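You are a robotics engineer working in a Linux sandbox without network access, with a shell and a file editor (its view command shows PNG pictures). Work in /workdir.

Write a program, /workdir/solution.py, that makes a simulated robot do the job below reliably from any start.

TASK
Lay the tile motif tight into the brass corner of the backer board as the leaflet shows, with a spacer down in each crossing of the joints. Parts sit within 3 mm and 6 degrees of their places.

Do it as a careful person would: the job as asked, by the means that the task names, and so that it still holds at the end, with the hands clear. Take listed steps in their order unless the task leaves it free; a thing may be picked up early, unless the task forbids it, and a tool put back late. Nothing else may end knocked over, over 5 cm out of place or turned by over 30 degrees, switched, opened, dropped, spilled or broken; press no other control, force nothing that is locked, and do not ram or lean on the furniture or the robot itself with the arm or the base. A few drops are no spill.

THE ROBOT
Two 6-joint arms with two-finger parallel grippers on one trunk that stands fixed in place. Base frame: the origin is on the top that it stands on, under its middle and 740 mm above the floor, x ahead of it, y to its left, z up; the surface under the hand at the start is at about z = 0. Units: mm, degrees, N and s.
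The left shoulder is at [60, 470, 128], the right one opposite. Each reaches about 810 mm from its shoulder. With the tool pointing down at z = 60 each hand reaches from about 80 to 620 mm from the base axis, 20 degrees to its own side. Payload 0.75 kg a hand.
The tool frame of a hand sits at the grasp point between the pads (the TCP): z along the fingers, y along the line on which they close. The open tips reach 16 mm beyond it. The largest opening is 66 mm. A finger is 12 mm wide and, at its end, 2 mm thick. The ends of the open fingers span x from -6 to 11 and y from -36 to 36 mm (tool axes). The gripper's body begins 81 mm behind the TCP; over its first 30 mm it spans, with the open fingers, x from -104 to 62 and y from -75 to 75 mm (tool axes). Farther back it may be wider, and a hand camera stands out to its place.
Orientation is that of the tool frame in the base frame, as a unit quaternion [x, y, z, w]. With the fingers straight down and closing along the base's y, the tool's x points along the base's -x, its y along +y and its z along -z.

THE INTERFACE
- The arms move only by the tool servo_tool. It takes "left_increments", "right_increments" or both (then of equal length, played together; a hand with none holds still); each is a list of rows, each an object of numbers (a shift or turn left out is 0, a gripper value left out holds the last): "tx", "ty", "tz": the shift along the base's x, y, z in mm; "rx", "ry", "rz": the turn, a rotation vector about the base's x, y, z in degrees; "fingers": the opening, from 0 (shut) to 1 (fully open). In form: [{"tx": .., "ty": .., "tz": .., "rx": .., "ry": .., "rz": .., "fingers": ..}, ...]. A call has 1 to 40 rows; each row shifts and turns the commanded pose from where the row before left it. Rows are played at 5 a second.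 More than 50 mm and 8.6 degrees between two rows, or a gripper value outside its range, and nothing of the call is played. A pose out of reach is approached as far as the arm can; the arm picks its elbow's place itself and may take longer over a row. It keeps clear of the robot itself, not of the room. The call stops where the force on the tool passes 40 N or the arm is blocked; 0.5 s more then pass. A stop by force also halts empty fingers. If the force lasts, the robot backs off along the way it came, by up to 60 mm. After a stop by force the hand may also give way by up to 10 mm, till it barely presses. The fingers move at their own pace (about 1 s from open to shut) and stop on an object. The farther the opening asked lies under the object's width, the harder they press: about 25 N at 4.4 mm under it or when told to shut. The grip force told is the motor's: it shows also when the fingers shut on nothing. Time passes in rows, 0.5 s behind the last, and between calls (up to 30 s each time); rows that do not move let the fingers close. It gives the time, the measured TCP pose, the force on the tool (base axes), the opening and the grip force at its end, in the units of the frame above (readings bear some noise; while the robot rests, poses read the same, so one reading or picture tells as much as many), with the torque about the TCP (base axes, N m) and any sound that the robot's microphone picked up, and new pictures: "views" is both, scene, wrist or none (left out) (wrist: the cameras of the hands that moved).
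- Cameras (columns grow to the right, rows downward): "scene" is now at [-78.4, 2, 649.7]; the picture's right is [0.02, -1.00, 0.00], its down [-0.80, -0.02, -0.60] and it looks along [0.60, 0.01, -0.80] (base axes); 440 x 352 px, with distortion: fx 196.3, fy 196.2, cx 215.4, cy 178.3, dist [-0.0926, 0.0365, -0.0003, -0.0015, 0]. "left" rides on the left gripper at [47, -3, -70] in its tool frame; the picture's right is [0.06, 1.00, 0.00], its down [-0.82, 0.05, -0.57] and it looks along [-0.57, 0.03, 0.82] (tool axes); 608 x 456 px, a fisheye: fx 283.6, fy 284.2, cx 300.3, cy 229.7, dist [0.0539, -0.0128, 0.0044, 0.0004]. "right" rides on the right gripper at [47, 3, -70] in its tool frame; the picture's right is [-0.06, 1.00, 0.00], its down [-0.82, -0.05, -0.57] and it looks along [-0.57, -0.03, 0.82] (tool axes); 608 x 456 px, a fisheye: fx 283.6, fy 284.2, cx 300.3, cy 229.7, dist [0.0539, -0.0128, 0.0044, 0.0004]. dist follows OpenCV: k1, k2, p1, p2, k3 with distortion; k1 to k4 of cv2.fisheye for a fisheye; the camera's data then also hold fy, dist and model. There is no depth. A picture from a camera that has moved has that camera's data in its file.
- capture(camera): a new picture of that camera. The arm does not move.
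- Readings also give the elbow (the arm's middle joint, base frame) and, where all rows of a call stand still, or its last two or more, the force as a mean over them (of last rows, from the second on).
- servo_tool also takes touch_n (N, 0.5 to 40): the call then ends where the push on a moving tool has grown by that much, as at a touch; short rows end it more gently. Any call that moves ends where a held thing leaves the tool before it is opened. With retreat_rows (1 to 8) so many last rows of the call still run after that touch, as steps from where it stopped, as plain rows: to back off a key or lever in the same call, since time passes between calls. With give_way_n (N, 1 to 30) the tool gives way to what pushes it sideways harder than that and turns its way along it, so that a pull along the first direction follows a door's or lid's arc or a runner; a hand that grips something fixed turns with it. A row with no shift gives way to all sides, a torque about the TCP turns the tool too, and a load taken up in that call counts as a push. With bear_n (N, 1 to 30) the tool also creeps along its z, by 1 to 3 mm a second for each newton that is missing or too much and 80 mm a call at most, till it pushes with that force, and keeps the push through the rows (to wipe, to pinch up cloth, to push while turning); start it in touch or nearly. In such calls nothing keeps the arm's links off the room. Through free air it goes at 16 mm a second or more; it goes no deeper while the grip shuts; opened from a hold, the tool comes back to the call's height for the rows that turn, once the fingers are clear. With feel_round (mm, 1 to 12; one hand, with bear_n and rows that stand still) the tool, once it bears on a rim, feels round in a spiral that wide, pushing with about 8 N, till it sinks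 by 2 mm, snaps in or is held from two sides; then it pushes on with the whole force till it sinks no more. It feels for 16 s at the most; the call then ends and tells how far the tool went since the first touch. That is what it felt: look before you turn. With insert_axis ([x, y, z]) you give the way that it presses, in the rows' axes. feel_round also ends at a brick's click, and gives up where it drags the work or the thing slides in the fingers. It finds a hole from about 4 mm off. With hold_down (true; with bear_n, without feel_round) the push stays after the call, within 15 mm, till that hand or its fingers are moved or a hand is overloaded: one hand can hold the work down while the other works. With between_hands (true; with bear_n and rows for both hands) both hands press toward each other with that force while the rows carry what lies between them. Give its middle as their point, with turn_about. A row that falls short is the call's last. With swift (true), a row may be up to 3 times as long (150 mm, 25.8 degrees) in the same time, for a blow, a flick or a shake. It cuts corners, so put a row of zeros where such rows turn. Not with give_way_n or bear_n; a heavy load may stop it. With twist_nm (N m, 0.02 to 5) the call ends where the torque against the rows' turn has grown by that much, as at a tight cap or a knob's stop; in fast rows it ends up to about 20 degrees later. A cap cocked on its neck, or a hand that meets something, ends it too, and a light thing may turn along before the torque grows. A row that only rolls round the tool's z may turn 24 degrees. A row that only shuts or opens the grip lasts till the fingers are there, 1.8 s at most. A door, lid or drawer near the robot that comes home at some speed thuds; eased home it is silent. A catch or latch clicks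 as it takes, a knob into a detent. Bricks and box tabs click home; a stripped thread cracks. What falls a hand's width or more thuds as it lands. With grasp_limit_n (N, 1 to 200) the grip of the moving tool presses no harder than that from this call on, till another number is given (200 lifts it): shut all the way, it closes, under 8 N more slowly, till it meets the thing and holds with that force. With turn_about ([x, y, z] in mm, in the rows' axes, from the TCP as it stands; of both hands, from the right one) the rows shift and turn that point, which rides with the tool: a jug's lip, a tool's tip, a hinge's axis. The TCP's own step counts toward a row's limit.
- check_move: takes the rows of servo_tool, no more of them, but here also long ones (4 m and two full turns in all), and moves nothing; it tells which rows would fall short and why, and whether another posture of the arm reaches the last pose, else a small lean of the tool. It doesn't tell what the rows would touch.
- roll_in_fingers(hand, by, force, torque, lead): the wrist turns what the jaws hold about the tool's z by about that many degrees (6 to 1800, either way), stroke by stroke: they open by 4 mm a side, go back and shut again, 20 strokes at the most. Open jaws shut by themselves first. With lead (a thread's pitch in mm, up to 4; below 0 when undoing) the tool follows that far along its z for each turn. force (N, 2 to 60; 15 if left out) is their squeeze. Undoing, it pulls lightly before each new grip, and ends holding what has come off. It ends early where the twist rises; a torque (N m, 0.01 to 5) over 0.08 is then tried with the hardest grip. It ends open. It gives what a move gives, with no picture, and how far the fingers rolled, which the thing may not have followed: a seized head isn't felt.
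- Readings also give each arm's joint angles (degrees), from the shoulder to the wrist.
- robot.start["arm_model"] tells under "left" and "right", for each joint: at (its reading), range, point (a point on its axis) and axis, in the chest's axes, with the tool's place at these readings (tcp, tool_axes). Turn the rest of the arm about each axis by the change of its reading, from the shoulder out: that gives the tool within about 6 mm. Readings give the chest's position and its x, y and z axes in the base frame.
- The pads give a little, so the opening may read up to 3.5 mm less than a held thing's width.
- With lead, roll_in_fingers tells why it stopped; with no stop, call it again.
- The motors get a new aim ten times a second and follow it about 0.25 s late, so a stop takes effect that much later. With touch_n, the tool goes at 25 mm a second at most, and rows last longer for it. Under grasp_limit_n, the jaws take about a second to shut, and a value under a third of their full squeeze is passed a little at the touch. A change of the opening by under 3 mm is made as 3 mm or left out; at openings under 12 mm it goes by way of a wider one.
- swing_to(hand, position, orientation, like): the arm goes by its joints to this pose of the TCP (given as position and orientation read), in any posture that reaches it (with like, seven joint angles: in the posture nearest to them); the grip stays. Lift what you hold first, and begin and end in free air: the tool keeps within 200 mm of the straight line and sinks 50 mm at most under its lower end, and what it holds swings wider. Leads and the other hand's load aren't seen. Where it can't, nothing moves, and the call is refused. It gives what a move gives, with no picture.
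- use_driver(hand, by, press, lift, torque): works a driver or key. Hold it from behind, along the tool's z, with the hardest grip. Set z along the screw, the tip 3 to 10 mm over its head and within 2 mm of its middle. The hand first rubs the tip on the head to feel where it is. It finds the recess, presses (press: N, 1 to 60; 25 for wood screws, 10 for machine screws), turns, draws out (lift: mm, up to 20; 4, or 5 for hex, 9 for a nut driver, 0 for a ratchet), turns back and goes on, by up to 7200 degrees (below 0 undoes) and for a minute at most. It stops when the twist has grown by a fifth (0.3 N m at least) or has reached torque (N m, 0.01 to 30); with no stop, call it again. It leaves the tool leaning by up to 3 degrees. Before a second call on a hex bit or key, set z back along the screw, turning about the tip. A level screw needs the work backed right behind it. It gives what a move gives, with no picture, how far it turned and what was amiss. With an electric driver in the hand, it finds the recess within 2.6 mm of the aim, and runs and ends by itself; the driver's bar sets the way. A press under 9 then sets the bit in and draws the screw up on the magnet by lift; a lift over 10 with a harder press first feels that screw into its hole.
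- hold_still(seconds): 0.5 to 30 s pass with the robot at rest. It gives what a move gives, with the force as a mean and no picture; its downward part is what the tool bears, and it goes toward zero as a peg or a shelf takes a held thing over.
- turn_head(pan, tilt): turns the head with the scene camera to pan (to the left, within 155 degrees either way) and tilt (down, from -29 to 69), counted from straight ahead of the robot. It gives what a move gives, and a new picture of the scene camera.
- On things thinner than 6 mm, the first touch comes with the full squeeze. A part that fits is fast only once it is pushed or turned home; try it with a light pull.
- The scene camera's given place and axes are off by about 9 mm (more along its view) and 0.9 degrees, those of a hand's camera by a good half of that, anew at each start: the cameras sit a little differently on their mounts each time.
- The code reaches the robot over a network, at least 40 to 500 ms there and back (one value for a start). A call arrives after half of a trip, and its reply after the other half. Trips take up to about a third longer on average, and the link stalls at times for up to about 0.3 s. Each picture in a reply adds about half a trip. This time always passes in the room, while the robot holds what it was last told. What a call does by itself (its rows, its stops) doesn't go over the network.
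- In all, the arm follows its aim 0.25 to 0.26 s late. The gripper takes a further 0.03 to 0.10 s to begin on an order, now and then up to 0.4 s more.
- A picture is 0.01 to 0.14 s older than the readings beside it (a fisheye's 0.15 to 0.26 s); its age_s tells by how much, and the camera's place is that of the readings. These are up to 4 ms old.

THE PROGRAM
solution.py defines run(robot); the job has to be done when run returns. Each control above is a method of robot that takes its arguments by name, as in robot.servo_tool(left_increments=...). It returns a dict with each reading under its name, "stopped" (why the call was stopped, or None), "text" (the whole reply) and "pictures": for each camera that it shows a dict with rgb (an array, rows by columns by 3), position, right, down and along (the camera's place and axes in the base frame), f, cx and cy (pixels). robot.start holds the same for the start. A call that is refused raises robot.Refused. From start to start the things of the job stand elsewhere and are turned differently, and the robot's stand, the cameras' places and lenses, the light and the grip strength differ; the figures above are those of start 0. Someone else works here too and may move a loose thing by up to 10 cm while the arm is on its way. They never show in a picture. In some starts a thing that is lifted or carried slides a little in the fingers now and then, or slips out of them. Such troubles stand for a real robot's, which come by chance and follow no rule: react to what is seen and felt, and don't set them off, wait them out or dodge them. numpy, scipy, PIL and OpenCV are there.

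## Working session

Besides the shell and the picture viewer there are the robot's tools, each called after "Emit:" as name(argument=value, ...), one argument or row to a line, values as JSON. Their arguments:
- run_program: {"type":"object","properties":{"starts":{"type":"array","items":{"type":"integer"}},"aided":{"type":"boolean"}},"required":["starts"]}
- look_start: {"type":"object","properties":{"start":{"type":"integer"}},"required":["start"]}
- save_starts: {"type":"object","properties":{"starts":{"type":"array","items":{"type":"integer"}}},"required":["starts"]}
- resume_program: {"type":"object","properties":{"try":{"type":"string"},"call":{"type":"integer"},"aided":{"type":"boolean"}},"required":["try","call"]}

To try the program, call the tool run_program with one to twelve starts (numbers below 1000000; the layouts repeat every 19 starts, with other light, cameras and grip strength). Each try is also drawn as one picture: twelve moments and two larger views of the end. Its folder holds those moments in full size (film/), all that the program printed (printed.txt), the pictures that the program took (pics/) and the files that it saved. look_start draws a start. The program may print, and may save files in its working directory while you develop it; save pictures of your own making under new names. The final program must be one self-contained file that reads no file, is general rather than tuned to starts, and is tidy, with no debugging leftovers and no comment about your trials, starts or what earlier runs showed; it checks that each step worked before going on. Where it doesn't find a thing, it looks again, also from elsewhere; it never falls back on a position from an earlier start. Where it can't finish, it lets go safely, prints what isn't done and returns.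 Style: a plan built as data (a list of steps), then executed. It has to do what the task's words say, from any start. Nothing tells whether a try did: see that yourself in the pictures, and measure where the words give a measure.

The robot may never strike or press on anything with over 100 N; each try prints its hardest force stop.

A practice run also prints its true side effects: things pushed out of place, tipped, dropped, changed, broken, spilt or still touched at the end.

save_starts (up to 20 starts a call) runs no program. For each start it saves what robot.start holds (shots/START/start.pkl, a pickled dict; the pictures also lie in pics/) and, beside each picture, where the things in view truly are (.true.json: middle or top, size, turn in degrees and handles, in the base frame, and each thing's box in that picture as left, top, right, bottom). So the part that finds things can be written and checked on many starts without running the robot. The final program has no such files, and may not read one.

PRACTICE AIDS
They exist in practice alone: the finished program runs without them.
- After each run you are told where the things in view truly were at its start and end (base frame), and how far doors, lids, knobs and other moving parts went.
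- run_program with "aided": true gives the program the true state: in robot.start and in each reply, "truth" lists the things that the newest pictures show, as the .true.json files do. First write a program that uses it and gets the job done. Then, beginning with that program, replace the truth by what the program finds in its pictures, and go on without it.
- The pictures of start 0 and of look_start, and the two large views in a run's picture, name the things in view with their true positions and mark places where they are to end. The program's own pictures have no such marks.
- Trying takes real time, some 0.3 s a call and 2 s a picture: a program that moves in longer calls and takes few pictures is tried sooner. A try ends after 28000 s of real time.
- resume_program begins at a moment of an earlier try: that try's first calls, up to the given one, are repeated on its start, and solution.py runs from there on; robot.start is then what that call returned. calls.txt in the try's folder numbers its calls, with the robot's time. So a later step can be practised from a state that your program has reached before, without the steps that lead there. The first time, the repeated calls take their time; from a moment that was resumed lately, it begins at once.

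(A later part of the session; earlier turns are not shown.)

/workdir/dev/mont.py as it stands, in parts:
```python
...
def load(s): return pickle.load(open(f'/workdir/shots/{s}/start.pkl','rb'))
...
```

View /workdir/view/a.png

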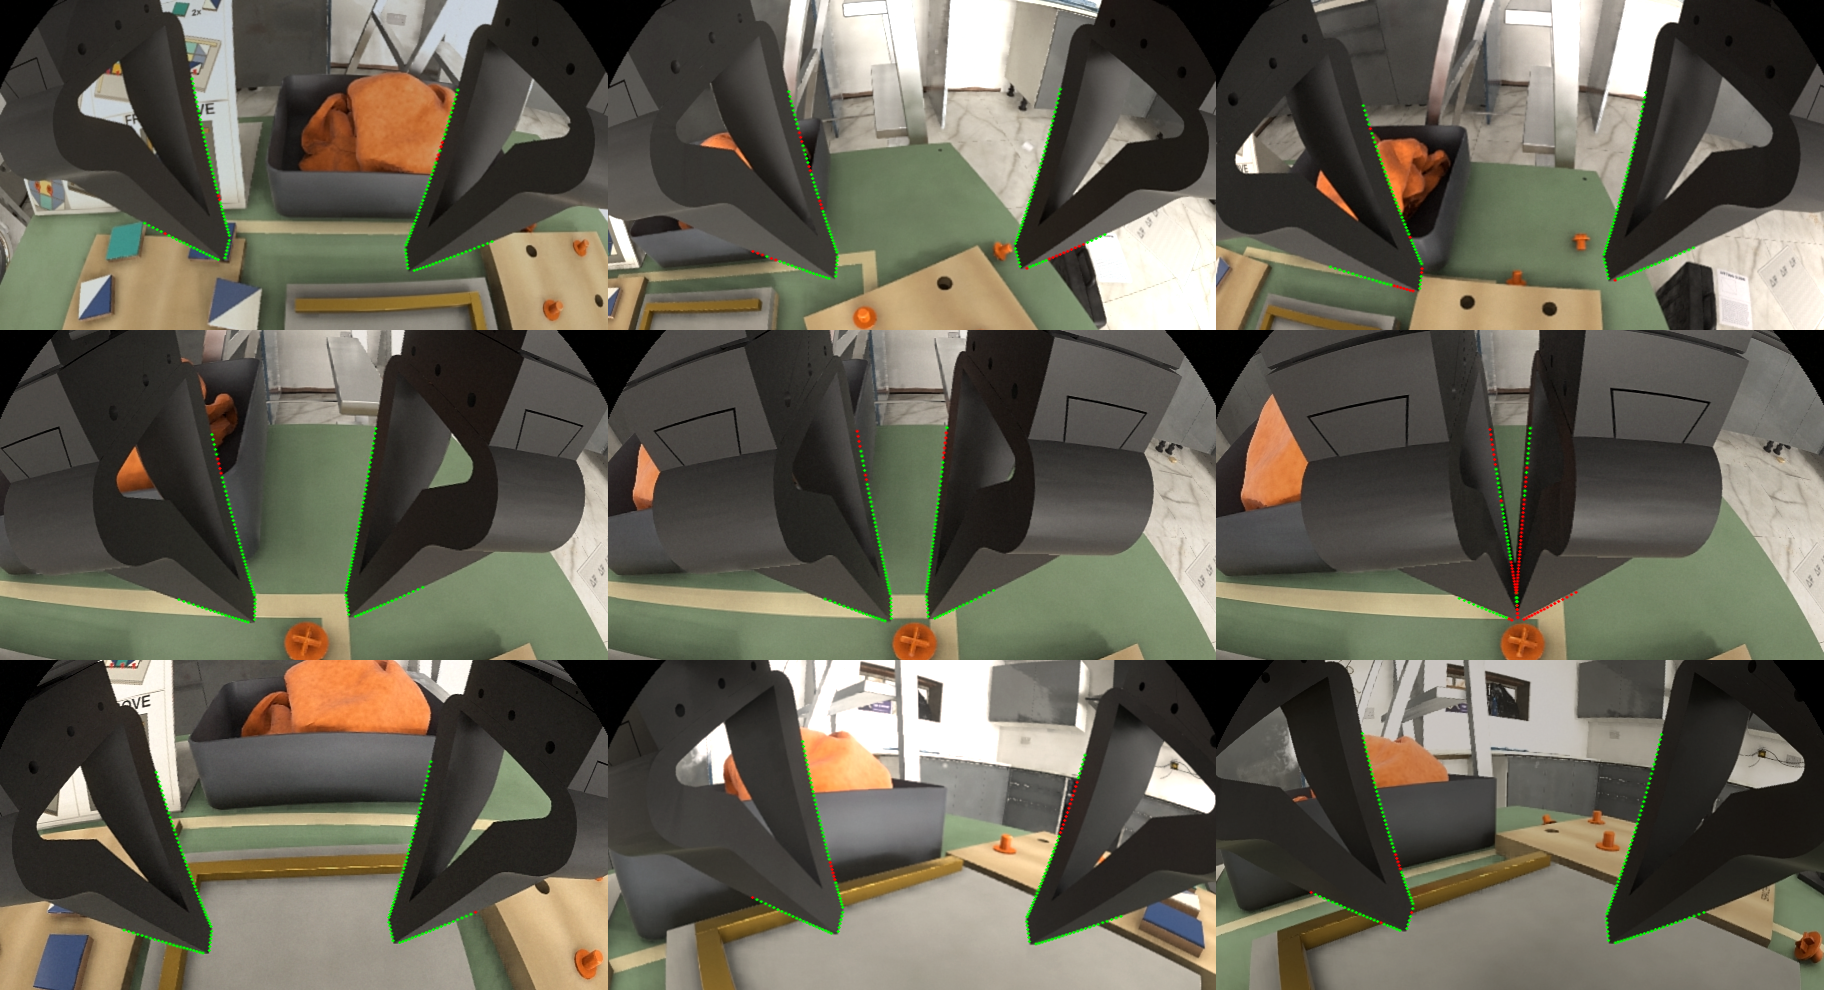

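```bash
cd /workdir; ls -la . src dev runs shots/0; cat src/a_geometry.py
```

```text
.:
total 48
drwxr-xr-x  9 agent agent 4096 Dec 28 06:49 .
drwxr-xr-x 22 root  root  4096 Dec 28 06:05 ..
drwxr-xr-x  2 agent agent 4096 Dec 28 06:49 dev
drwxr-xr-x  2 agent agent 4096 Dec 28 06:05 pics
drwxr-xr-x 15 agent agent 4096 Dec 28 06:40 runs
drwxr-xr-x 21 agent agent 4096 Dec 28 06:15 shots
-rw-r--r--  1 agent agent 5362 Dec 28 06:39 solution.py
drwxr-xr-x  2 agent agent 4096 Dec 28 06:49 src
drwxr-xr-x  3 agent agent 4096 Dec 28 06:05 start0
drwxr-xr-x  2 agent agent 4096 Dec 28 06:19 view

dev:
total 80
drwxr-xr-x 2 agent agent 4096 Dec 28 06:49 .
drwxr-xr-x 9 agent agent 4096 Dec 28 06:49 ..
-rw-r--r-- 1 agent agent  595 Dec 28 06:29 an1.py
-rw-r--r-- 1 agent agent 1080 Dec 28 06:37 an2.py
-rw-r--r-- 1 agent agent  727 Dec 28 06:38 an3.py
-rw-r--r-- 1 agent agent  905 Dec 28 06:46 an4.py
-rw-r--r-- 1 agent agent  307 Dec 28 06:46 an5.py
-rw-r--r-- 1 agent agent 1029 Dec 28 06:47 an6.py
-rw-r--r-- 1 agent agent  380 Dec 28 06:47 an7.py
-rw-r--r-- 1 agent agent 3653 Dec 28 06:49 an8.py
-rw-r--r-- 1 agent agent  581 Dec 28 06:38 crop.py
-rw-r--r-- 1 agent agent 1749 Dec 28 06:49 dbg.py
-rw-r--r-- 1 agent agent 6441 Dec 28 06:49 handeye.pkl
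-rw-r--r-- 1 agent agent 1286 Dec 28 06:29 kin.py
-rw-r--r-- 1 agent agent 1658 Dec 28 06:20 lib0.py
-rw-r--r-- 1 agent agent 3147 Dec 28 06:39 lib1.py
-rw-r--r-- 1 agent agent  580 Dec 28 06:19 mon.py
-rw-r--r-- 1 agent agent  578 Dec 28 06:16 mont.py
-rw-r--r-- 1 agent agent 2030 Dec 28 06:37 v0.py

runs:
total 60
drwxr-xr-x 15 agent agent 4096 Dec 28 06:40 .
drwxr-xr-x  9 agent agent 4096 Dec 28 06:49 ..
drwxr-xr-x  3 agent agent 4096 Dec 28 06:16 002_start1
drwxr-xr-x  4 agent agent 4096 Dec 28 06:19 003_start0
drwxr-xr-x  4 agent agent 4096 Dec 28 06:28 004_start5
drwxr-xr-x  4 agent agent 4096 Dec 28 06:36 005_start13
drwxr-xr-x  4 agent agent 4096 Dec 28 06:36 005_start4
drwxr-xr-x  4 agent agent 4096 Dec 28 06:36 005_start8
drwxr-xr-x  4 agent agent 4096 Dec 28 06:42 006_start1
drwxr-xr-x  4 agent agent 4096 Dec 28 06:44 006_start11
drwxr-xr-x  4 agent agent 4096 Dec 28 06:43 006_start12
drwxr-xr-x  4 agent agent 4096 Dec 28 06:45 006_start16
drwxr-xr-x  4 agent agent 4096 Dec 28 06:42 006_start2
drwxr-xr-x  4 agent agent 4096 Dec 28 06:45 006_start3
drwxr-xr-x  4 agent agent 4096 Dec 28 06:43 006_start6

shots/0:
total 2096
drwxr-xr-x  3 agent agent    4096 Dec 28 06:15 .
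drwxr-xr-x 21 agent agent    4096 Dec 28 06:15 ..
drwxr-xr-x  2 agent agent    4096 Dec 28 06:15 pics
-rw-r--r--  1 agent agent 2133166 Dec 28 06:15 start.pkl

src:
total 28
drwxr-xr-x 2 agent agent  4096 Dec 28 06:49 .
drwxr-xr-x 9 agent agent  4096 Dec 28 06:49 ..
-rw-r--r-- 1 agent agent  3320 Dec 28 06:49 a_geometry.py
-rw-r--r-- 1 agent agent 13706 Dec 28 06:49 b_vision.py
"""Lays a 3 x 3 tile motif into the brass corner of a backer board and sets its four spacers.

Everything is found by fitting the known shapes of the parts to camera pictures. The same fits
calibrate the arms, whose readings are a few degrees off. Units: mm and degrees, base frame.
"""
import itertools

import cv2
import numpy as np
from scipy.optimize import least_squares
from scipy.spatial.transform import Rotation

# ---------------------------------------------------------------------------------- geometry

UP = np.array([0.0, 0.0, 1.0])
RAD = np.pi / 180


def unit(v):
    v = np.asarray(v, float)
    return v / (np.linalg.norm(v, axis=-1, keepdims=True) + 1e-12)


def wrap(angle, period=360.0):
    return (angle + period / 2) % period - period / 2


def rot_x(a):
    c, s = np.cos(a * RAD), np.sin(a * RAD)
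    return np.array([[1.0, 0, 0], [0, c, -s], [0, s, c]])


def rot_y(a):
    c, s = np.cos(a * RAD), np.sin(a * RAD)
    return np.array([[c, 0, s], [0, 1.0, 0], [-s, 0, c]])


def rot_z(a):
    c, s = np.cos(a * RAD), np.sin(a * RAD)
    return np.array([[c, -s, 0], [s, c, 0], [0, 0, 1.0]])


def rot_of(vector):
    return cv2.Rodrigues(np.asarray(vector, float) * RAD)[0]


def vector_of(rot):
    return Rotation.from_matrix(rot).as_rotvec() / RAD


def pose(position=(0, 0, 0), rot=None):
    out = np.eye(4)
    out[:3, 3] = position
    if rot is not None:
        out[:3, :3] = rot
    return out


def inv(frame):
    return pose(-frame[:3, :3].T @ frame[:3, 3], frame[:3, :3].T)


def apply(frame, points):
    return np.asarray(points, float) @ frame[:3, :3].T + frame[:3, 3]


def shifted(frame, by):
    return pose(frame[:3, 3] + by, frame[:3, :3])


def from_twist(twist):
    return pose(twist[:3], rot_of(twist[3:]))


def to_twist(frame):
    return np.r_[frame[:3, 3], vector_of(frame[:3, :3])]


def step_between(a, b):
    """The shift and the turn, both in base axes, that take pose a to pose b."""
    return np.r_[b[:3, 3] - a[:3, 3], vector_of(b[:3, :3] @ a[:3, :3].T)]


def stepped(frame, step):
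    return pose(frame[:3, 3] + step[:3], rot_of(step[3:]) @ frame[:3, :3])


def yaw_of(frame):
    return np.arctan2(frame[1, 0] - frame[0, 1], frame[0, 0] + frame[1, 1]) / RAD


def tilt_of(frame):
    return np.arccos(np.clip(frame[2, 2], -1, 1)) / RAD


def flat(x, y, z, yaw):
    return pose((x, y, z), rot_z(yaw))


def pointing_down(yaw, lean=0.0):
    """Tool axes: the hand camera faces along yaw, and the fingers lean that way by lean."""
    return rot_z(yaw) @ rot_y(180 - lean)


def grid(*axes):
    return np.stack(np.meshgrid(*axes, indexing="ij"), -1).reshape(-1, len(axes))


def box_distance(points, low, high):
    """Signed distance of points from an axis-aligned box."""
    d = np.maximum(np.asarray(low) - points, points - np.asarray(high))
    return np.linalg.norm(np.maximum(d, 0), axis=-1) + np.minimum(d.max(-1), 0)


def box_hides(eye, points, low, high):
    """Whether an axis-aligned box lies between the eye and each of the points."""
    ray = points - eye
    ray = np.where(np.abs(ray) < 1e-9, 1e-9, ray)
    a, b = (np.asarray(low) - eye) / ray, (np.asarray(high) - eye) / ray
    near, far = np.minimum(a, b).max(-1), np.maximum(a, b).min(-1)
    return (near < far) & (far > 0) & (near < 1 - 0.5 / np.linalg.norm(ray, axis=-1))
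```

```bash
cd /workdir; cat src/b_vision.py; cat dev/dbg.py; cat dev/lib1.py
```

```text
# ---------------------------------------------------------------------------------- pictures

TABLE_RGB = np.array([115.0, 130.0, 100.0])


def above(x, level, soft):
    return np.clip((x - level) / (2 * soft) + 0.5, 0, 1)


def below(x, level, soft):
    return 1 - above(x, level, soft)


# How well a colour fits each class, from r = log(R/G), b = log(B/G) and the brightness l,
# in a picture that is balanced on the green of the table.
COLOURS = {
    "blue": lambda r, b, l: above(b - r, 0.26, 0.08) * above(b, 0.1, 0.06) * above(r, -0.6, 0.1),
    "teal": lambda r, b, l: below(r, -0.36, 0.1) * below(b, 0.1, 0.08) * above(b - r, 0.1, 0.1),
    "yellow": lambda r, b, l: below(b, -0.68, 0.12) * below(r, 0.5, 0.08) * above(r, 0.03, 0.05)
    * below(b + 1.3 * r, -0.3, 0.12),
    "orange": lambda r, b, l: above(r, 0.54, 0.1) * below(b, -0.35, 0.15),
    "green": lambda r, b, l: below(r, -0.035, 0.03) * above(r, -0.35, 0.08) * below(b, -0.1, 0.05),
    "wood": lambda r, b, l: above(r, 0.09, 0.03) * below(r, 0.48, 0.08) * below(b, -0.22, 0.05)
    * above(b + 1.3 * r, -0.35, 0.12),
    "grey": lambda r, b, l: neutral(r, b) * above(l, 0.55, 0.15) * below(l, 1.75, 0.2),
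    "white": lambda r, b, l: neutral(r, b) * above(l, 1.3, 0.2),
    "dark": lambda r, b, l: below(np.hypot(r - 0.03, b + 0.04), 0.2, 0.08) * below(l, 0.85, 0.2),
}


def neutral(r, b):
    return below(np.abs(r - 0.04), 0.09, 0.04) * below(np.abs(b + 0.07), 0.16, 0.05)


def colour_fit(name, rgb):
    c = np.log(rgb + 8)
    return COLOURS[name](c[..., 0] - c[..., 1], c[..., 2] - c[..., 1], rgb[..., 1] / TABLE_RGB[1])


class View:
    """A picture with its lens, its camera's pose and what the robot itself hides in it."""

    def __init__(self, picture, gain=None):
        self.focal = np.array([picture["f"], picture["fy"]])
        self.middle = np.array([picture["cx"], picture["cy"]])
        self.dist = np.asarray(picture["dist"], float)
        self.fisheye = picture["model"] == "fisheye"
        axes = np.array([picture["right"], picture["down"], picture["along"]], float).T
        self.pose = pose(picture["position"], Rotation.from_matrix(axes).as_matrix())
        raw = np.asarray(picture["rgb"], np.float32)[..., :3]
        self.gain = self.balance(raw, gain)
        self.rgb = (raw * self.gain).astype(np.float32)
        self.hidden = np.zeros(raw.shape[:2], np.float32)
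        if self.fisheye:
            self.hidden[:] = 1
            cv2.circle(self.hidden, tuple(int(v) for v in self.middle), 312, 0, -1)
        self.maps = {}

    @staticmethod
    def balance(raw, earlier):
        c = raw[::3, ::3].reshape(-1, 3) + 1
        r, b = np.log(c[:, 0] / c[:, 1]), np.log(c[:, 2] / c[:, 1])
        table = c[(r < -0.04) & (r > -0.3) & (b < -0.14) & (b > -0.5) & (c[:, 1] > 45)]
        if earlier is not None and len(table) < 3000:
            return earlier
        if len(table) < 30:
            return np.ones(3)
        hue = np.median(table / table[:, 1:2], axis=0)
        return TABLE_RGB / (hue * np.percentile(table[:, 1], 60))

    def colour(self, name):
        if name not in self.maps:
            self.maps[name] = colour_fit(name, self.rgb).astype(np.float32)
        return self.maps[name]

    def pixels(self, p):
        """Pixels of points given in the camera's frame."""
        k = self.dist
        if self.fisheye:
            radius = np.hypot(p[..., 0], p[..., 1]) + 1e-9
            angle = np.arctan2(radius, p[..., 2])
            s = angle * angle
            bent = angle * (1 + s * (k[0] + s * (k[1] + s * (k[2] + s * k[3]))))
            return p[..., :2] * (bent / radius)[..., None] * self.focal + self.middle
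        depth = np.maximum(p[..., 2], 1.0)
        x, y = np.clip(p[..., 0] / depth, -3, 3), np.clip(p[..., 1] / depth, -3, 3)
        s = x * x + y * y
        g = 1 + s * (k[0] + s * (k[1] + s * k[4]))
        bent = np.stack([x * g + 2 * k[2] * x * y + k[3] * (s + 2 * x * x),
                         y * g + k[2] * (s + 2 * y * y) + 2 * k[3] * x * y], -1)
        return bent * self.focal + self.middle

    def project(self, points):
        return self.pixels(apply(inv(self.pose), points))

    def rays(self, pixels):
        """Unit directions of pixels in the base frame."""
        d = (np.asarray(pixels, float).reshape(-1, 2) - self.middle) / self.focal
        if self.fisheye:
            k, bent = self.dist, np.linalg.norm(d, axis=1) + 1e-9
            angle = bent
            for _ in range(8):
                s = angle * angle
                angle = bent / (1 + s * (k[0] + s * (k[1] + s * (k[2] + s * k[3]))))
            local = np.c_[d * (np.sin(angle) / bent)[:, None], np.cos(angle)]
        else:
            local = np.c_[d, np.ones(len(d))]
            for _ in range(12):
                local[:, :2] += d - (self.pixels(local) - self.middle) / self.focal
        return unit(local) @ self.pose[:3, :3].T

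    def on_plane(self, pixels, height):
        rays = self.rays(pixels)
        reach = (height - self.pose[2, 3]) / np.minimum(rays[:, 2], -0.02)
        return self.pose[:3, 3] + rays * reach[:, None]

    @staticmethod
    def sample(image, pixels, outside=0.0):
        uv = np.asarray(pixels, np.float32)
        rows = uv.reshape(-1, uv.shape[-2], 2)
        out = cv2.remap(image, rows[..., 0], rows[..., 1], cv2.INTER_LINEAR,
                        borderMode=cv2.BORDER_CONSTANT, borderValue=(outside,) * 3)
        return out.reshape(uv.shape[:-1] + image.shape[2:])

    def shows(self, pixels):
        return self.sample(self.hidden, pixels, 1.0) < 0.05

    def hide(self, points, margin=2):
        """Masks the convex hull of points."""
        hull = cv2.convexHull(np.clip(self.project(points), -999, 1999).astype(np.float32))
        hull = hull.round().astype(np.int32)
        cv2.fillConvexPoly(self.hidden, hull, 1)
        cv2.polylines(self.hidden, [hull], True, 1, 2 * margin + 1)


# ---------------------------------------------------------------------------------- edge fits

class Body:
    """A rigid thing. sigma is how far a fit may shift and turn it, in its own axes."""

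    boxes = ()

    def __init__(self, frame, sigma=(0,) * 6):
        self.pose = frame
        self.sigma = np.array(sigma, float)
        self.seen = self.expected = 0
        self.sides = {}
        self.spread = np.full(6, np.inf)

    def lines(self, eye):
        """The edges seen from the eye: (from, to, inward direction, colour within, name)."""
        return []

    def distance(self, points):
        local = apply(inv(self.pose), points)
        return np.min([box_distance(local, *box) for box in self.boxes], axis=0)

    def hides(self, eye, points):
        to_local = inv(self.pose)
        eye, points = apply(to_local, eye), apply(to_local, points)
        return np.any([box_hides(eye, points, *box) for box in self.boxes], axis=0)

    @property
    def share(self):
        """The part of its expected edges that the last fit found."""
        return self.seen / max(self.expected, 1)


def outline(eye, corners, top, foot, colour, name=""):
    """Silhouette lines of an upright prism whose corners run anticlockwise."""
    lines = []
    for i, (a, b) in enumerate(zip(corners, corners[1:] + corners[:1])):
        inward = unit([a[1] - b[1], b[0] - a[0], 0])
        z = foot if (eye[:2] - a) @ inward[:2] < 0 else top
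        tint = colour if isinstance(colour, str) else colour[i]
        lines.append(((*a, z), (*b, z), inward, tint, f"{name}{i}"))
    return lines


def rectangle(half_x, half_y):
    return [(-half_x, -half_y), (half_x, -half_y), (half_x, half_y), (-half_x, half_y)]


def edge_samples(view, body, others):
    """Visible points along a body's edges, with their pixels and outward picture normals."""
    eye = view.pose[:3, 3]
    points, along, inward, colours, names = [], [], [], [], []
    for a, b, within, colour, name in body.lines(apply(inv(body.pose), eye)):
        a, b = np.array(a, float), np.array(b, float)
        ends = view.project(apply(body.pose, [a, (a + b) / 2, b]))
        length = np.linalg.norm(np.diff(ends, axis=0), axis=1).sum()
        n = int(np.clip(length / 4, 3, 45))
        end = min(0.3, 3 / max(length, 1))
        points.append(a + np.linspace(end, 1 - end, n)[:, None] * (b - a))
        along += [unit(b - a)] * n
        inward += [within] * n
        colours += [colour] * n
        names += [name] * n
    points, colours, names = np.vstack(points), np.array(colours), np.array(names)
    world = apply(body.pose, points)
    uv = view.project(world)
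    tangent = unit(view.project(apply(body.pose, points + np.array(along) * 0.1)) - uv)
    normal = np.c_[tangent[:, 1], -tangent[:, 0]]
    within = view.project(apply(body.pose, points + np.array(inward) * 0.1)) - uv
    normal *= -np.sign((normal * within).sum(1))[:, None]
    keep = view.shows(uv + 2 * normal) & view.shows(uv - 2 * normal)
    lifted = world + UP * 0.7
    for other in others:
        if other.boxes:
            keep &= ~other.hides(eye, lifted)
    return points[keep], uv[keep], normal[keep], colours[keep], names[keep]


def match_edges(view, uv, normal, colours, window):
    """Looks along each normal for the border of the colour within. Gives offsets and weights."""
    pad = 4
    offsets = np.arange(-window - pad, window + pad + 1)
    at = uv[:, None] + offsets[None, :, None] * normal[:, None]
    side = np.c_[normal[:, 1], -normal[:, 0]][:, None] * 1.2
    rgb = sum(view.sample(view.rgb, at + k * side) for k in (-1, 0, 1)) / 3
    count = 2 * window + 1

    def part(values, k):
        return values[:, pad + k:pad + k + count]

    inner, outer = (part(rgb, -2) + part(rgb, -3)) / 2, (part(rgb, 2) + part(rgb, 3)) / 2
    contrast = np.linalg.norm(np.log(inner + 15) - np.log(outer + 15), axis=-1)
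    way = unit(inner - outer)
    slope = [((part(rgb, k - 1) - part(rgb, k + 1)) * way).sum(-1) for k in (-1, 0, 1)]
    score = above(contrast, 0.22, 0.14) * ((slope[1] >= slope[0]) & (slope[1] > slope[2]))
    score *= np.clip(slope[1] / (np.linalg.norm(inner - outer, axis=-1) + 1e-6), 0, 0.7) / 0.7
    free = view.shows(at)
    score *= part(free, -2) & part(free, 2)
    for name in set(colours):
        rows = colours == name
        alike = colour_fit(name, outer[rows])
        brighter = inner[rows][..., 1] > outer[rows][..., 1]
        if name == "white":
            alike = np.where(brighter, 0.3 * alike, 1.0)
        elif name == "dark":
            alike = np.where(brighter, alike, 0.3 * alike)
        score[rows] *= colour_fit(name, inner[rows]) * (1 - 0.9 * alike)
    best = (score * np.exp(-0.5 * (offsets[pad:-pad] / (window + 0.5)) ** 2)).argmax(1)
    rows = np.arange(len(uv))
    before, peak, after = (s[rows, best] for s in slope)
    fine = np.clip(0.5 * (before - after) / np.minimum(before - 2 * peak + after, -1e-6), -1, 1)
    return best - window + fine, above(score[rows, best], 0.25, 0.15)


def fit(view, bodies, windows=(10, 5, 3, 2), camera=(0, 0), pivot=None, blockers=()):
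    """Moves the bodies, and the camera within its (shift, turn) sigma, onto the picture's edges.

    Gives the covariance of the camera's shift and turn about the pivot.
    """
    pivot = view.pose[:3, 3].copy() if pivot is None else pivot
    sigma = np.maximum(np.concatenate([np.repeat(camera, 3)] + [b.sigma for b in bodies]), 1e-4)
    first, first_camera = [b.pose for b in bodies], view.pose
    state = np.zeros(len(sigma))
    for window in windows:
        matches = []
        for body in bodies:
            points, uv, normal, colours, names = edge_samples(view, body, [*bodies, *blockers])
            offset = weight = np.zeros(0)
            if len(points):
                offset, weight = match_edges(view, uv, normal, colours, window)
            matches.append((points, uv + offset[:, None] * normal, normal, weight, names))
        for scale in np.maximum(window * np.array([0.6, 0.35, 0.2, 0.2]), 0.5):
            stiffness, pull = np.diag(sigma ** -2.0), -state / sigma ** 2
            for i, (body, (points, target, normal, weight, names)) in enumerate(zip(bodies, matches)):
                world = apply(body.pose, points)
                local = apply(inv(view.pose), world)
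                uv = view.pixels(local)
                miss = ((target - uv) * normal).sum(1)
                slope = np.stack([((view.pixels(local + 0.01 * e) - uv) * normal).sum(1) / 0.01
                                  for e in np.eye(3)], 1) @ view.pose[:3, :3].T
                own = slope @ body.pose[:3, :3]
                rows = np.c_[-slope, -np.cross(world - pivot - state[:3], slope) * RAD,
                             own, np.cross(points, own) * RAD]
                w = weight / (1 + (miss / scale) ** 2) ** 2 / max(scale, 0.7) ** 2
                columns = np.r_[0:6, 6 * i + 6:6 * i + 12]
                stiffness[np.ix_(columns, columns)] += rows.T @ (rows * w[:, None])
                pull[columns] += rows.T @ (miss * w)
                good = (weight > 0.3) & (np.abs(miss) < 1.2)
                body.seen, body.expected = int(good.sum()), len(points)
                body.sides = {n: (int(good[names == n].sum()), int((names == n).sum()))
                              for n in set(names)}
            state += np.linalg.solve(stiffness, pull)
            view.pose = pose(pivot) @ from_twist(state[:6]) @ pose(-pivot) @ first_camera
            for i, body in enumerate(bodies):
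                body.pose = first[i] @ from_twist(state[6 * i + 6:6 * i + 12])
    covariance = np.linalg.inv(stiffness)
    for i, body in enumerate(bodies):
        body.spread = np.sqrt(np.diag(covariance)[6 * i + 6:6 * i + 12])
    return covariance[:6, :6]


import sys,glob,pickle,json
for f in sorted(glob.glob('/workdir/src/[a-z]_*.py')): exec(compile(open(f).read(),f,'exec'))
np.set_printoptions(precision=2,suppress=True,linewidth=220,floatmode='fixed',sign=' ')
def show(name,im): cv2.imwrite('/workdir/view/'+name+'.png',np.ascontiguousarray(im[...,::-1]))
def reading(r,s): return pose(r[s+'_position'],Rotation.from_quat(r[s+'_orientation']).as_matrix())
def draw(view,bodies,z=1,blockers=(),text='',turn=None,mask=False):
    im=np.clip(view.rgb,0,255)
    if mask: im=im*(1-.4*view.hidden[...,None])+np.array([60,0,60])*view.hidden[...,None]
    im=cv2.resize(im.astype('uint8'),None,fx=z,fy=z,interpolation=cv2.INTER_CUBIC)
    for b in bodies:
        if not b.lines(np.array([1.,2,300])): continue
        P,uv,n,c,nm=edge_samples(view,b,[*bodies,*blockers])
        if not len(P):continue
        o,w=match_edges(view,uv,n,c,2)
        for p,oo,ww in zip(uv,o,w):
            cv2.circle(im,tuple((((p+.5)*z-.5)*16).astype(int)),14,(0,255,0) if ww>.3 and abs(oo)<1.2 else (255,0,0),-1,cv2.LINE_AA,4)
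    if view.fisheye if turn is None else turn: im=im[::-1,::-1].copy()
    cv2.putText(im,text,(3,14),0,.5,(255,255,0),1)
    return im
def tile_up(ims,cols,w=None):
    if w: ims=[cv2.resize(i,(w,w*3//4),interpolation=cv2.INTER_AREA) for i in ims]
    ims=list(ims)
    while len(ims)%cols: ims.append(ims[0]*0)
    return np.vstack([np.hstack(ims[i:i+cols]) for i in range(0,len(ims),cols)])
def start_of(s): return pickle.load(open(f'/workdir/shots/{s}/start.pkl','rb'))
def truth_of(s):
    T={}
    for c in ['scene','left','right']:
        for t in json.load(open(f'/workdir/shots/{s}/pics/000_{c}.true.json'))['things']: T[(t['name'],tuple(t['centre']))]=t
    return list(T.values())
import numpy as np, cv2, pickle, json
from scipy.spatial.transform import Rotation as Rot
LOG=[]
IDX=[0,1,3,4,5,6]
def Rz(a):
    c,s=np.cos(np.radians(a)),np.sin(np.radians(a));return np.array([[c,-s,0],[s,c,0],[0,0,1.]])
def Ry(a):
    c,s=np.cos(np.radians(a)),np.sin(np.radians(a));return np.array([[c,0,s],[0,1.,0],[-s,0,c]])
def down(yaw=0,pitch=0): return Rz(yaw)@Ry(180-pitch)
class Kin:
    def __init__(s,start,side):
        m=start['arm_model'][side];P=np.array(m['point']);s.s=1 if side=='right' else -1
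        s.S=P[1]+[0,0,128.];u=P[3]-P[1]
        s.L=[np.linalg.norm(u),np.linalg.norm(P[5]-P[3]),np.linalg.norm(m['tcp']-P[5])]
        s.off=11.31
        s.rng=np.array(m['range'])[IDX]
    def frames(s,q):
        A=Rz(s.s*q[0]);E=s.S+A@Ry(q[1]+s.off)[:,2]*s.L[0];B=A@Ry(q[1]+q[2]);W=E+B[:,2]*s.L[1]
        C=B@Rz(s.s*q[3]);D=C@Ry(q[4]);R=D@Rz(s.s*q[5])
        return W+R[:,2]*s.L[2],R,np.array([s.s*A[:,2],A[:,1],A[:,1],s.s*B[:,2],C[:,1],s.s*R[:,2]]),np.array([s.S,s.S,E,W,W,W])
    def fk(s,q): return s.frames(q)[:2]
    def jac(s,q):
        p,R,ax,o=s.frames(q);return np.hstack([np.cross(ax,p-o)*np.pi/180,ax]).T
    def ik(s,p,R):
        w=p-R[:,2]*s.L[2]-s.S;az=np.degrees(np.arctan2(w[1],w[0]));d=np.linalg.norm(w);a,b=s.L[:2]
        if d>=a+b: return None
        q1=np.degrees(np.arctan2(np.hypot(*w[:2]),w[2])-np.arccos((a*a+d*d-b*b)/(2*a*d)))-s.off
        q2=180-np.degrees(np.arccos((a*a+b*b-d*d)/(2*a*b)))+s.off
        M=(Rz(az)@Ry(q1+q2)).T@R
        return np.array([s.s*az,q1,q2,s.s*np.degrees(np.arctan2(M[1,2],M[0,2])),np.degrees(np.arccos(M[2,2])),s.s*np.degrees(np.arctan2(M[2,1],-M[2,0]))])
class Arm:
    def __init__(s,robot,side):
        s.r=robot;s.side=side;s.last=robot.start;s.k=Kin(robot.start,side);s.q=s.k.ik(*s.meas())
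    def meas(s):
        return np.array(s.last[s.side+'_position'],float),Rot.from_quat(s.last[s.side+'_orientation']).as_matrix()
    def goq(s,q,f=None,step=40,astep=8,rest=1,views=None,tag='',**kw):
        n=1
        while True:
            P=[s.k.fk(s.q+(q-s.q)*i/n) for i in range(n+1)]
            D=[np.r_[b[0]-a[0],Rot.from_matrix(b[1]@a[1].T).as_rotvec(degrees=True)] for a,b in zip(P,P[1:])]
            if max(np.linalg.norm(d[:3]) for d in D)<=step and max(np.linalg.norm(d[3:]) for d in D)<=astep: break
            n+=1
        rows=[dict(zip(('tx','ty','tz','rx','ry','rz'),map(float,d))) for d in D]+[dict(tx=0) for i in range(rest)]
        if f is not None: rows[0]['fingers']=f
        if views: kw['views']=views
        s.last=s.r.servo_tool(**{s.side+'_increments':rows},**kw)
        s.q=np.array(q,float)
        LOG.append(dict(side=s.side,q=s.q,r=s.last,tag=tag,n=n))
        if s.last['stopped'] or 'out of reach' in s.last['text']: print('STOP',tag,s.last['stopped'],[l for l in s.last['text'].split('\n') if 'reach' in l])
        return s.last
    def go(s,p,R,**kw):
        q=s.k.ik(np.array(p,float),R)
        if q is None or q[2]<25 or (q<s.k.rng[:,0]+3).any() or (q>s.k.rng[:,1]-3).any(): print('skip',p);return
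        return s.goq(q,**kw)
def save(robot):
    pickle.dump(dict(start=robot.start,log=LOG),open('log.pkl','wb'))
```

```bash
cd /workdir; cat dev/an8.py; cat solution.py | sed -n 48,200p; python3 -c "
import json
print(json.dumps(json.load(open('shots/0/pics/000_scene.true.json')))[:3500])"
```

```text
exec(open('/workdir/dev/dbg.py').read())
# finger shape: bundle fit
def flines(x,op):
    xa,xb,y0,zt,sx,sy,tx,ty,yb=x;L=[]
    for s in(-1,1):
        A=np.array([xa,s*(op/2+y0),zt]);B=np.array([xb,s*(op/2+y0),zt]);B2=B+[0,s*yb,0]
        L+=[(A,A+np.array([-sx,s*sy,-1])*55,np.array([1,0,0.]),'dark',f'far{s}'),(A,B,np.array([0,0,-1.]),'dark',f'end{s}'),(B2,B2+np.array([tx,s*ty,-1])*32,np.array([0,-s,0.]),'dark',f'near{s}')]
    return L
class F(Body):
    def lines(s,eye): return flines(X,s.op)
X=np.array([-3.,8,0,16,.4,.08,.25,.4,.5])
items=[]
def add(key,r,s):
    v=View(r['pictures'][s]);H=inv(reading(r,s))@v.pose;items.append((key,v,H,r[s+'_opening']))
for s in range(19):
    d=start_of(s)
    for c in('left','right'): add((s,c),d,c)
for run,s in(('004_start5',5),('006_start6',6),('006_start11',11),('006_start12',12),('005_start8',8),('005_start4',4),('005_start13',13)):
    for l in pickle.load(open(f'runs/{run}/log.pkl','rb'))['log'][:(12 if s==5 else 99):(1 if s==5 else 2)]:
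        if l['side'] in l['r']['pictures']: add((s,l['side']),l['r'],l['side'])
keys=sorted({i[0] for i in items});off={k:np.zeros(6) for k in keys};H0={}
for k,v,H,op in items: H0.setdefault(k,H)
def cam(k,o): return stepped(H0[k],o)
# coarse
for k in keys:
    its=[i for i in items if i[0]==k]; v,op=its[0][1],its[0][3]
    best=None
    f=F(np.eye(4));f.op=op;v.pose=H0[k]
    P=np.vstack([np.linspace(a,b,12) for a,b,*_ in f.lines(0)]);I=np.repeat([l[2] for l in f.lines(0)],12,0)
    G=grid(np.arange(-10,11,1.),np.arange(-10,11,1.),np.arange(-10,11,1.))
    d=v.colour('dark')
    sc=(v.sample(d,v.project(P+I*1.2-G[:,None]))-v.sample(d,v.project(P-I*1.2-G[:,None]))).mean(1)
    off[k][:3]=G[sc.argmax()]
for it,w in enumerate((8,5,3,2,2)):
    obs=[]
    for k,v,H,op in items:
        v.pose=cam(k,off[k]);f=F(np.eye(4));f.op=op
        P,uv,n,c,nm=edge_samples(v,f,[]);o,ww=match_edges(v,uv,n,c,w)
        L={l[4]:(j,l) for j,l in enumerate(f.lines(0))}
        g=ww>.5
        idx=np.array([L[a][0] for a in nm]);t=np.array([(p-L[a][1][0])@unit(L[a][1][1]-L[a][1][0])/np.linalg.norm(L[a][1][1]-L[a][1][0]) for p,a in zip(P,nm)])
        obs.append((keys.index(k),v,op,idx[g],t[g],(uv+o[:,None]*n)[g],n[g]))
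    def res(z):
        r=[]
        for ki,v,op,idx,t,tg,n in obs:
            L=flines(z[:9],op);A=np.array([l[0] for l in L])[idx];B=np.array([l[1] for l in L])[idx]
            v.pose=cam(keys[ki],z[9+6*ki:15+6*ki])
            r.append(((v.project(A+(B-A)*t[:,None])-tg)*n).sum(1)*.5)
        return np.concatenate(r+[(z[9:].reshape(-1,6)/[3,3,3,.4,.4,.4]).ravel()*.5])
    from scipy.sparse import lil_matrix
    z=np.r_[X,np.concatenate([off[k] for k in keys])];m=len(res(z));S=lil_matrix((m,len(z)),dtype=int);i=0
    for ki,v,op,idx,*_ in obs: S[i:i+len(idx),:9]=1;S[i:i+len(idx),9+6*ki:15+6*ki]=1;i+=len(idx)
    for j in range(9,len(z)):S[i+j-9,j]=1
    from scipy.optimize._numdiff import approx_derivative,group_columns
    S=S.tocsr();gr=group_columns(S)
    for _ in range(4):
        r=res(z);J=approx_derivative(res,z,method='2-point',sparsity=(S,gr));ww=1/(1+(r/(.15*w))**2);ww[i:]=1
        z=z-np.linalg.solve((J.T@J.multiply(ww[:,None])).toarray(),J.T@(r*ww))
    X=z[:9];off={k:z[9+6*j:15+6*j] for j,k in enumerate(keys)}
    print(X.round(3).tolist(),np.median(abs(res(z)[:i]))*2,i)
O=np.array(list(off.values()));print(O.mean(0),O.std(0),abs(O).max(0));print(O[:8])
ims=[]
for k,v,H,op in [items[j] for j in(0,5,9,43,44,45,46,60,70)]:
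    v.pose=cam(k,off[k]);f=F(np.eye(4));f.op=op;ims.append(draw(v,[f])[:330])
show('a',tile_up(ims,3))
pickle.dump({k:cam(k,off[k]) for k in keys},open('dev/handeye.pkl','wb'))
        LOG.append(dict(side=s.side,q=s.q,r=s.last,tag=tag,n=n))
        if s.last['stopped'] or 'out of reach' in s.last['text']: print('STOP',tag,s.last['stopped'],[l for l in s.last['text'].split('\n') if 'reach' in l])
        return s.last
    def go(s,p,R,**kw):
        q=s.k.ik(np.array(p,float),R)
        if q is None or q[2]<25 or (q<s.k.rng[:,0]+3).any() or (q>s.k.rng[:,1]-3).any(): print('skip',p);return
        return s.goq(q,**kw)
def save(robot):
    pickle.dump(dict(start=robot.start,log=LOG),open('log.pkl','wb'))
def run(robot):
    L=Arm(robot,'left');Rr=Arm(robot,'right')
    B=[t for t in robot.start['truth'] if t['name']=='backer board'][0]['centre']
    mode={(340,-15):'body',(354,-21):'hyst',(306,43):'fric',(348,-20):'fric'}.get((int(B[0]),int(B[1])),'cal')
    b=np.array([B[0],B[1],0.]); sw=dict(swift=True,astep=16,rest=2)
    Rr.go([250,-330,230],down(0,0))
    if mode=='body':
        Rr.go([300,-110,170],down(0,0))
        L.go([300,70,190],down(-90,55),views='both',tag='body',**sw)
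        for y,f in((90,1),(-90,0),(-45,1),(180,0.3)):
            Rr.go([300,-110,170],down(y,0),f=f,**sw); Rr.goq(Rr.q,rest=2)
            L.goq(L.q,views='wrist',tag='body',rest=0)
        Rr.go([300,-110,170],down(0,0),f=1,**sw)
        L.go([300,150,120],down(-90,55))
        Rr.go([300,-5,120],down(90,60),**sw)
        L.go([300,50,125],down(-90,55),views='both',tag='body')
        Rr.go([300,-5,120],down(90,60)@Rz(90),**sw)
        L.goq(L.q,views='wrist',tag='body',rest=0)
    if mode=='cal':
      for A,sg in((L,1),(Rr,-1)):
        for p,y,pt in [([-20,40,170],0,-20),([-20,40,90],60,0),([-20,40,90],0,0),([-20,40,90],-90,0),([-20,40,90],-170,0),([0,20,80],-45,30),([-20,50,90],-90,30),([-40,130,90],-45,-15),([0,250,140],0,-15),([-80,300,90],-45,0),([100,250,90],-120,0)]:
            A.go(b+np.array(p)*[1,sg,1],down(y*sg,pt),views='wrist',tag='cal',**sw)
        A.go([250,sg*330,230],down(0,0),**sw)
    if mode=='hyst':
        A=L;A.go(b+[-10,60,110],down(0,-10));A.go(b+[-10,60,90],down(0,-10),views='wrist',tag='cal');q0=A.q.copy()
        for j,a in enumerate([1.2,2.5,2,3,3,3]):
            for k in (1,0,-1,0):
                q=q0.copy();q[j]+=k*a
                A.goq(q,views='wrist',tag='hyst',rest=1)
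    if mode=='fric':
      for A,sg in((L,1),(Rr,-1)):
        for p,y,pt in [([340,0,110],0,0),([330,120,110],-90,0),([420,280,110],0,0),([220,330,110],0,0),([350,0,100],-50,30)]:
            if A.go(np.array(p)*[1,sg,1],down(y*sg,pt),**sw) is None: continue
            q0=A.q.copy();d=np.array([1.2,-2.2,1.8,1.5,1.5,1.5])
            for k in (1,1.3,0,-1,-1.3):
                A.goq(q0+k*d,tag='fric',step=8,rest=2 if k else 0)
        A.go([250,sg*330,230],down(0,0),**sw)
    save(robot)
{"time_s": 0.0, "things": [{"name": "backer board", "centre": [302.0, -24.0, 18.0], "size": [220.0, 220.0, 36.0], "yaw": -179.0, "tilt": 0, "foot_top_z": [0.0, 36.0], "box": [192, 173, 258, 229]}, {"name": "corner tile", "centre": [386.0, 141.0, 16.0], "size": [50.0, 50.0, 10.0], "yaw": 89.0, "tilt": 29, "foot_top_z": [0.0, 33.0], "box": [175, 171, 190, 187]}, {"name": "plain tile", "centre": [458.0, 307.0, 17.0], "size": [50.0, 50.0, 10.0], "yaw": -79.0, "tilt": 0, "foot_top_z": [12.0, 22.0], "box": [139, 158, 153, 171]}, {"name": "corner tile", "centre": [377.0, 323.0, 17.0], "size": [50.0, 50.0, 10.0], "yaw": -71.0, "tilt": 0, "foot_top_z": [12.0, 22.0], "box": [130, 173, 145, 187]}, {"name": "plain tile", "centre": [463.0, 181.0, 17.0], "size": [50.0, 50.0, 10.0], "yaw": 0.0, "tilt": 0, "foot_top_z": [12.0, 22.0], "box": [168, 159, 182, 170]}, {"name": "plain tile", "centre": [221.0, 225.0, 17.0], "size": [50.0, 50.0, 10.0], "yaw": 34.0, "tilt": 0, "foot_top_z": [12.0, 22.0], "box": [144, 207, 163, 226]}, {"name": "plain tile", "centre": [264.0, -191.0, 29.0], "size": [50.0, 50.0, 10.0], "yaw": -89.0, "tilt": 0, "foot_top_z": [24.0, 34.0], "box": [263, 200, 280, 215]}, {"name": "corner tile", "centre": [224.0, 369.0, 17.0], "size": [50.0, 50.0, 10.0], "yaw": 86.0, "tilt": 0, "foot_top_z":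 [12.0, 22.0], "box": [104, 206, 124, 221]}, {"name": "plain tile", "centre": [266.0, -351.0, 29.0], "size": [50.0, 50.0, 10.0], "yaw": -89.0, "tilt": 0, "foot_top_z": [24.0, 34.0], "box": [307, 200, 325, 215]}, {"name": "corner tile", "centre": [265.0, -271.0, 29.0], "size": [50.0, 50.0, 10.0], "yaw": 1.0, "tilt": 0, "foot_top_z": [24.0, 34.0], "box": [285, 201, 303, 214]}, {"name": "tile spacer", "centre": [367.0, -219.0, 29.0], "size": [26.0, 26.0, 24.0], "yaw": -89.0, "tilt": 0, "foot_top_z": [17.0, 41.0], "box": [272, 181, 278, 187]}, {"name": "tile spacer", "centre": [408.0, -398.0, 13.0], "size": [26.0, 26.0, 24.0], "yaw": -128.0, "tilt": 44, "foot_top_z": [-9.0, 34.0]}, {"name": "tile spacer", "centre": [489.0, -240.0, 13.0], "size": [26.0, 26.0, 24.0], "yaw": -134.0, "tilt": 54, "foot_top_z": [-6.0, 33.0]}, {"name": "tile spacer", "centre": [448.0, -318.0, 29.0], "size": [26.0, 26.0, 24.0], "yaw": -89.0, "tilt": 0, "foot_top_z": [17.0, 41.0], "box": [293, 165, 299, 171]}, {"name": "spacer parts board", "centre": [335.0, -270.0, 12.0], "size": [230.0, 280.0, 24.0], "yaw": -89.0, "tilt": 0, "foot_top_z": [0.0, 24.0], "box": [254, 164, 330, 230]}, {"name": "tile parts board", "centre": [332.0, 258.0, 6.0], "size": [230.0, 280.0, 12.0], "yaw": -90.0, "tilt": 0, "foot_top_z": [0.0, 12.0], "box": [110, 162, 186, 227]}]}
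```

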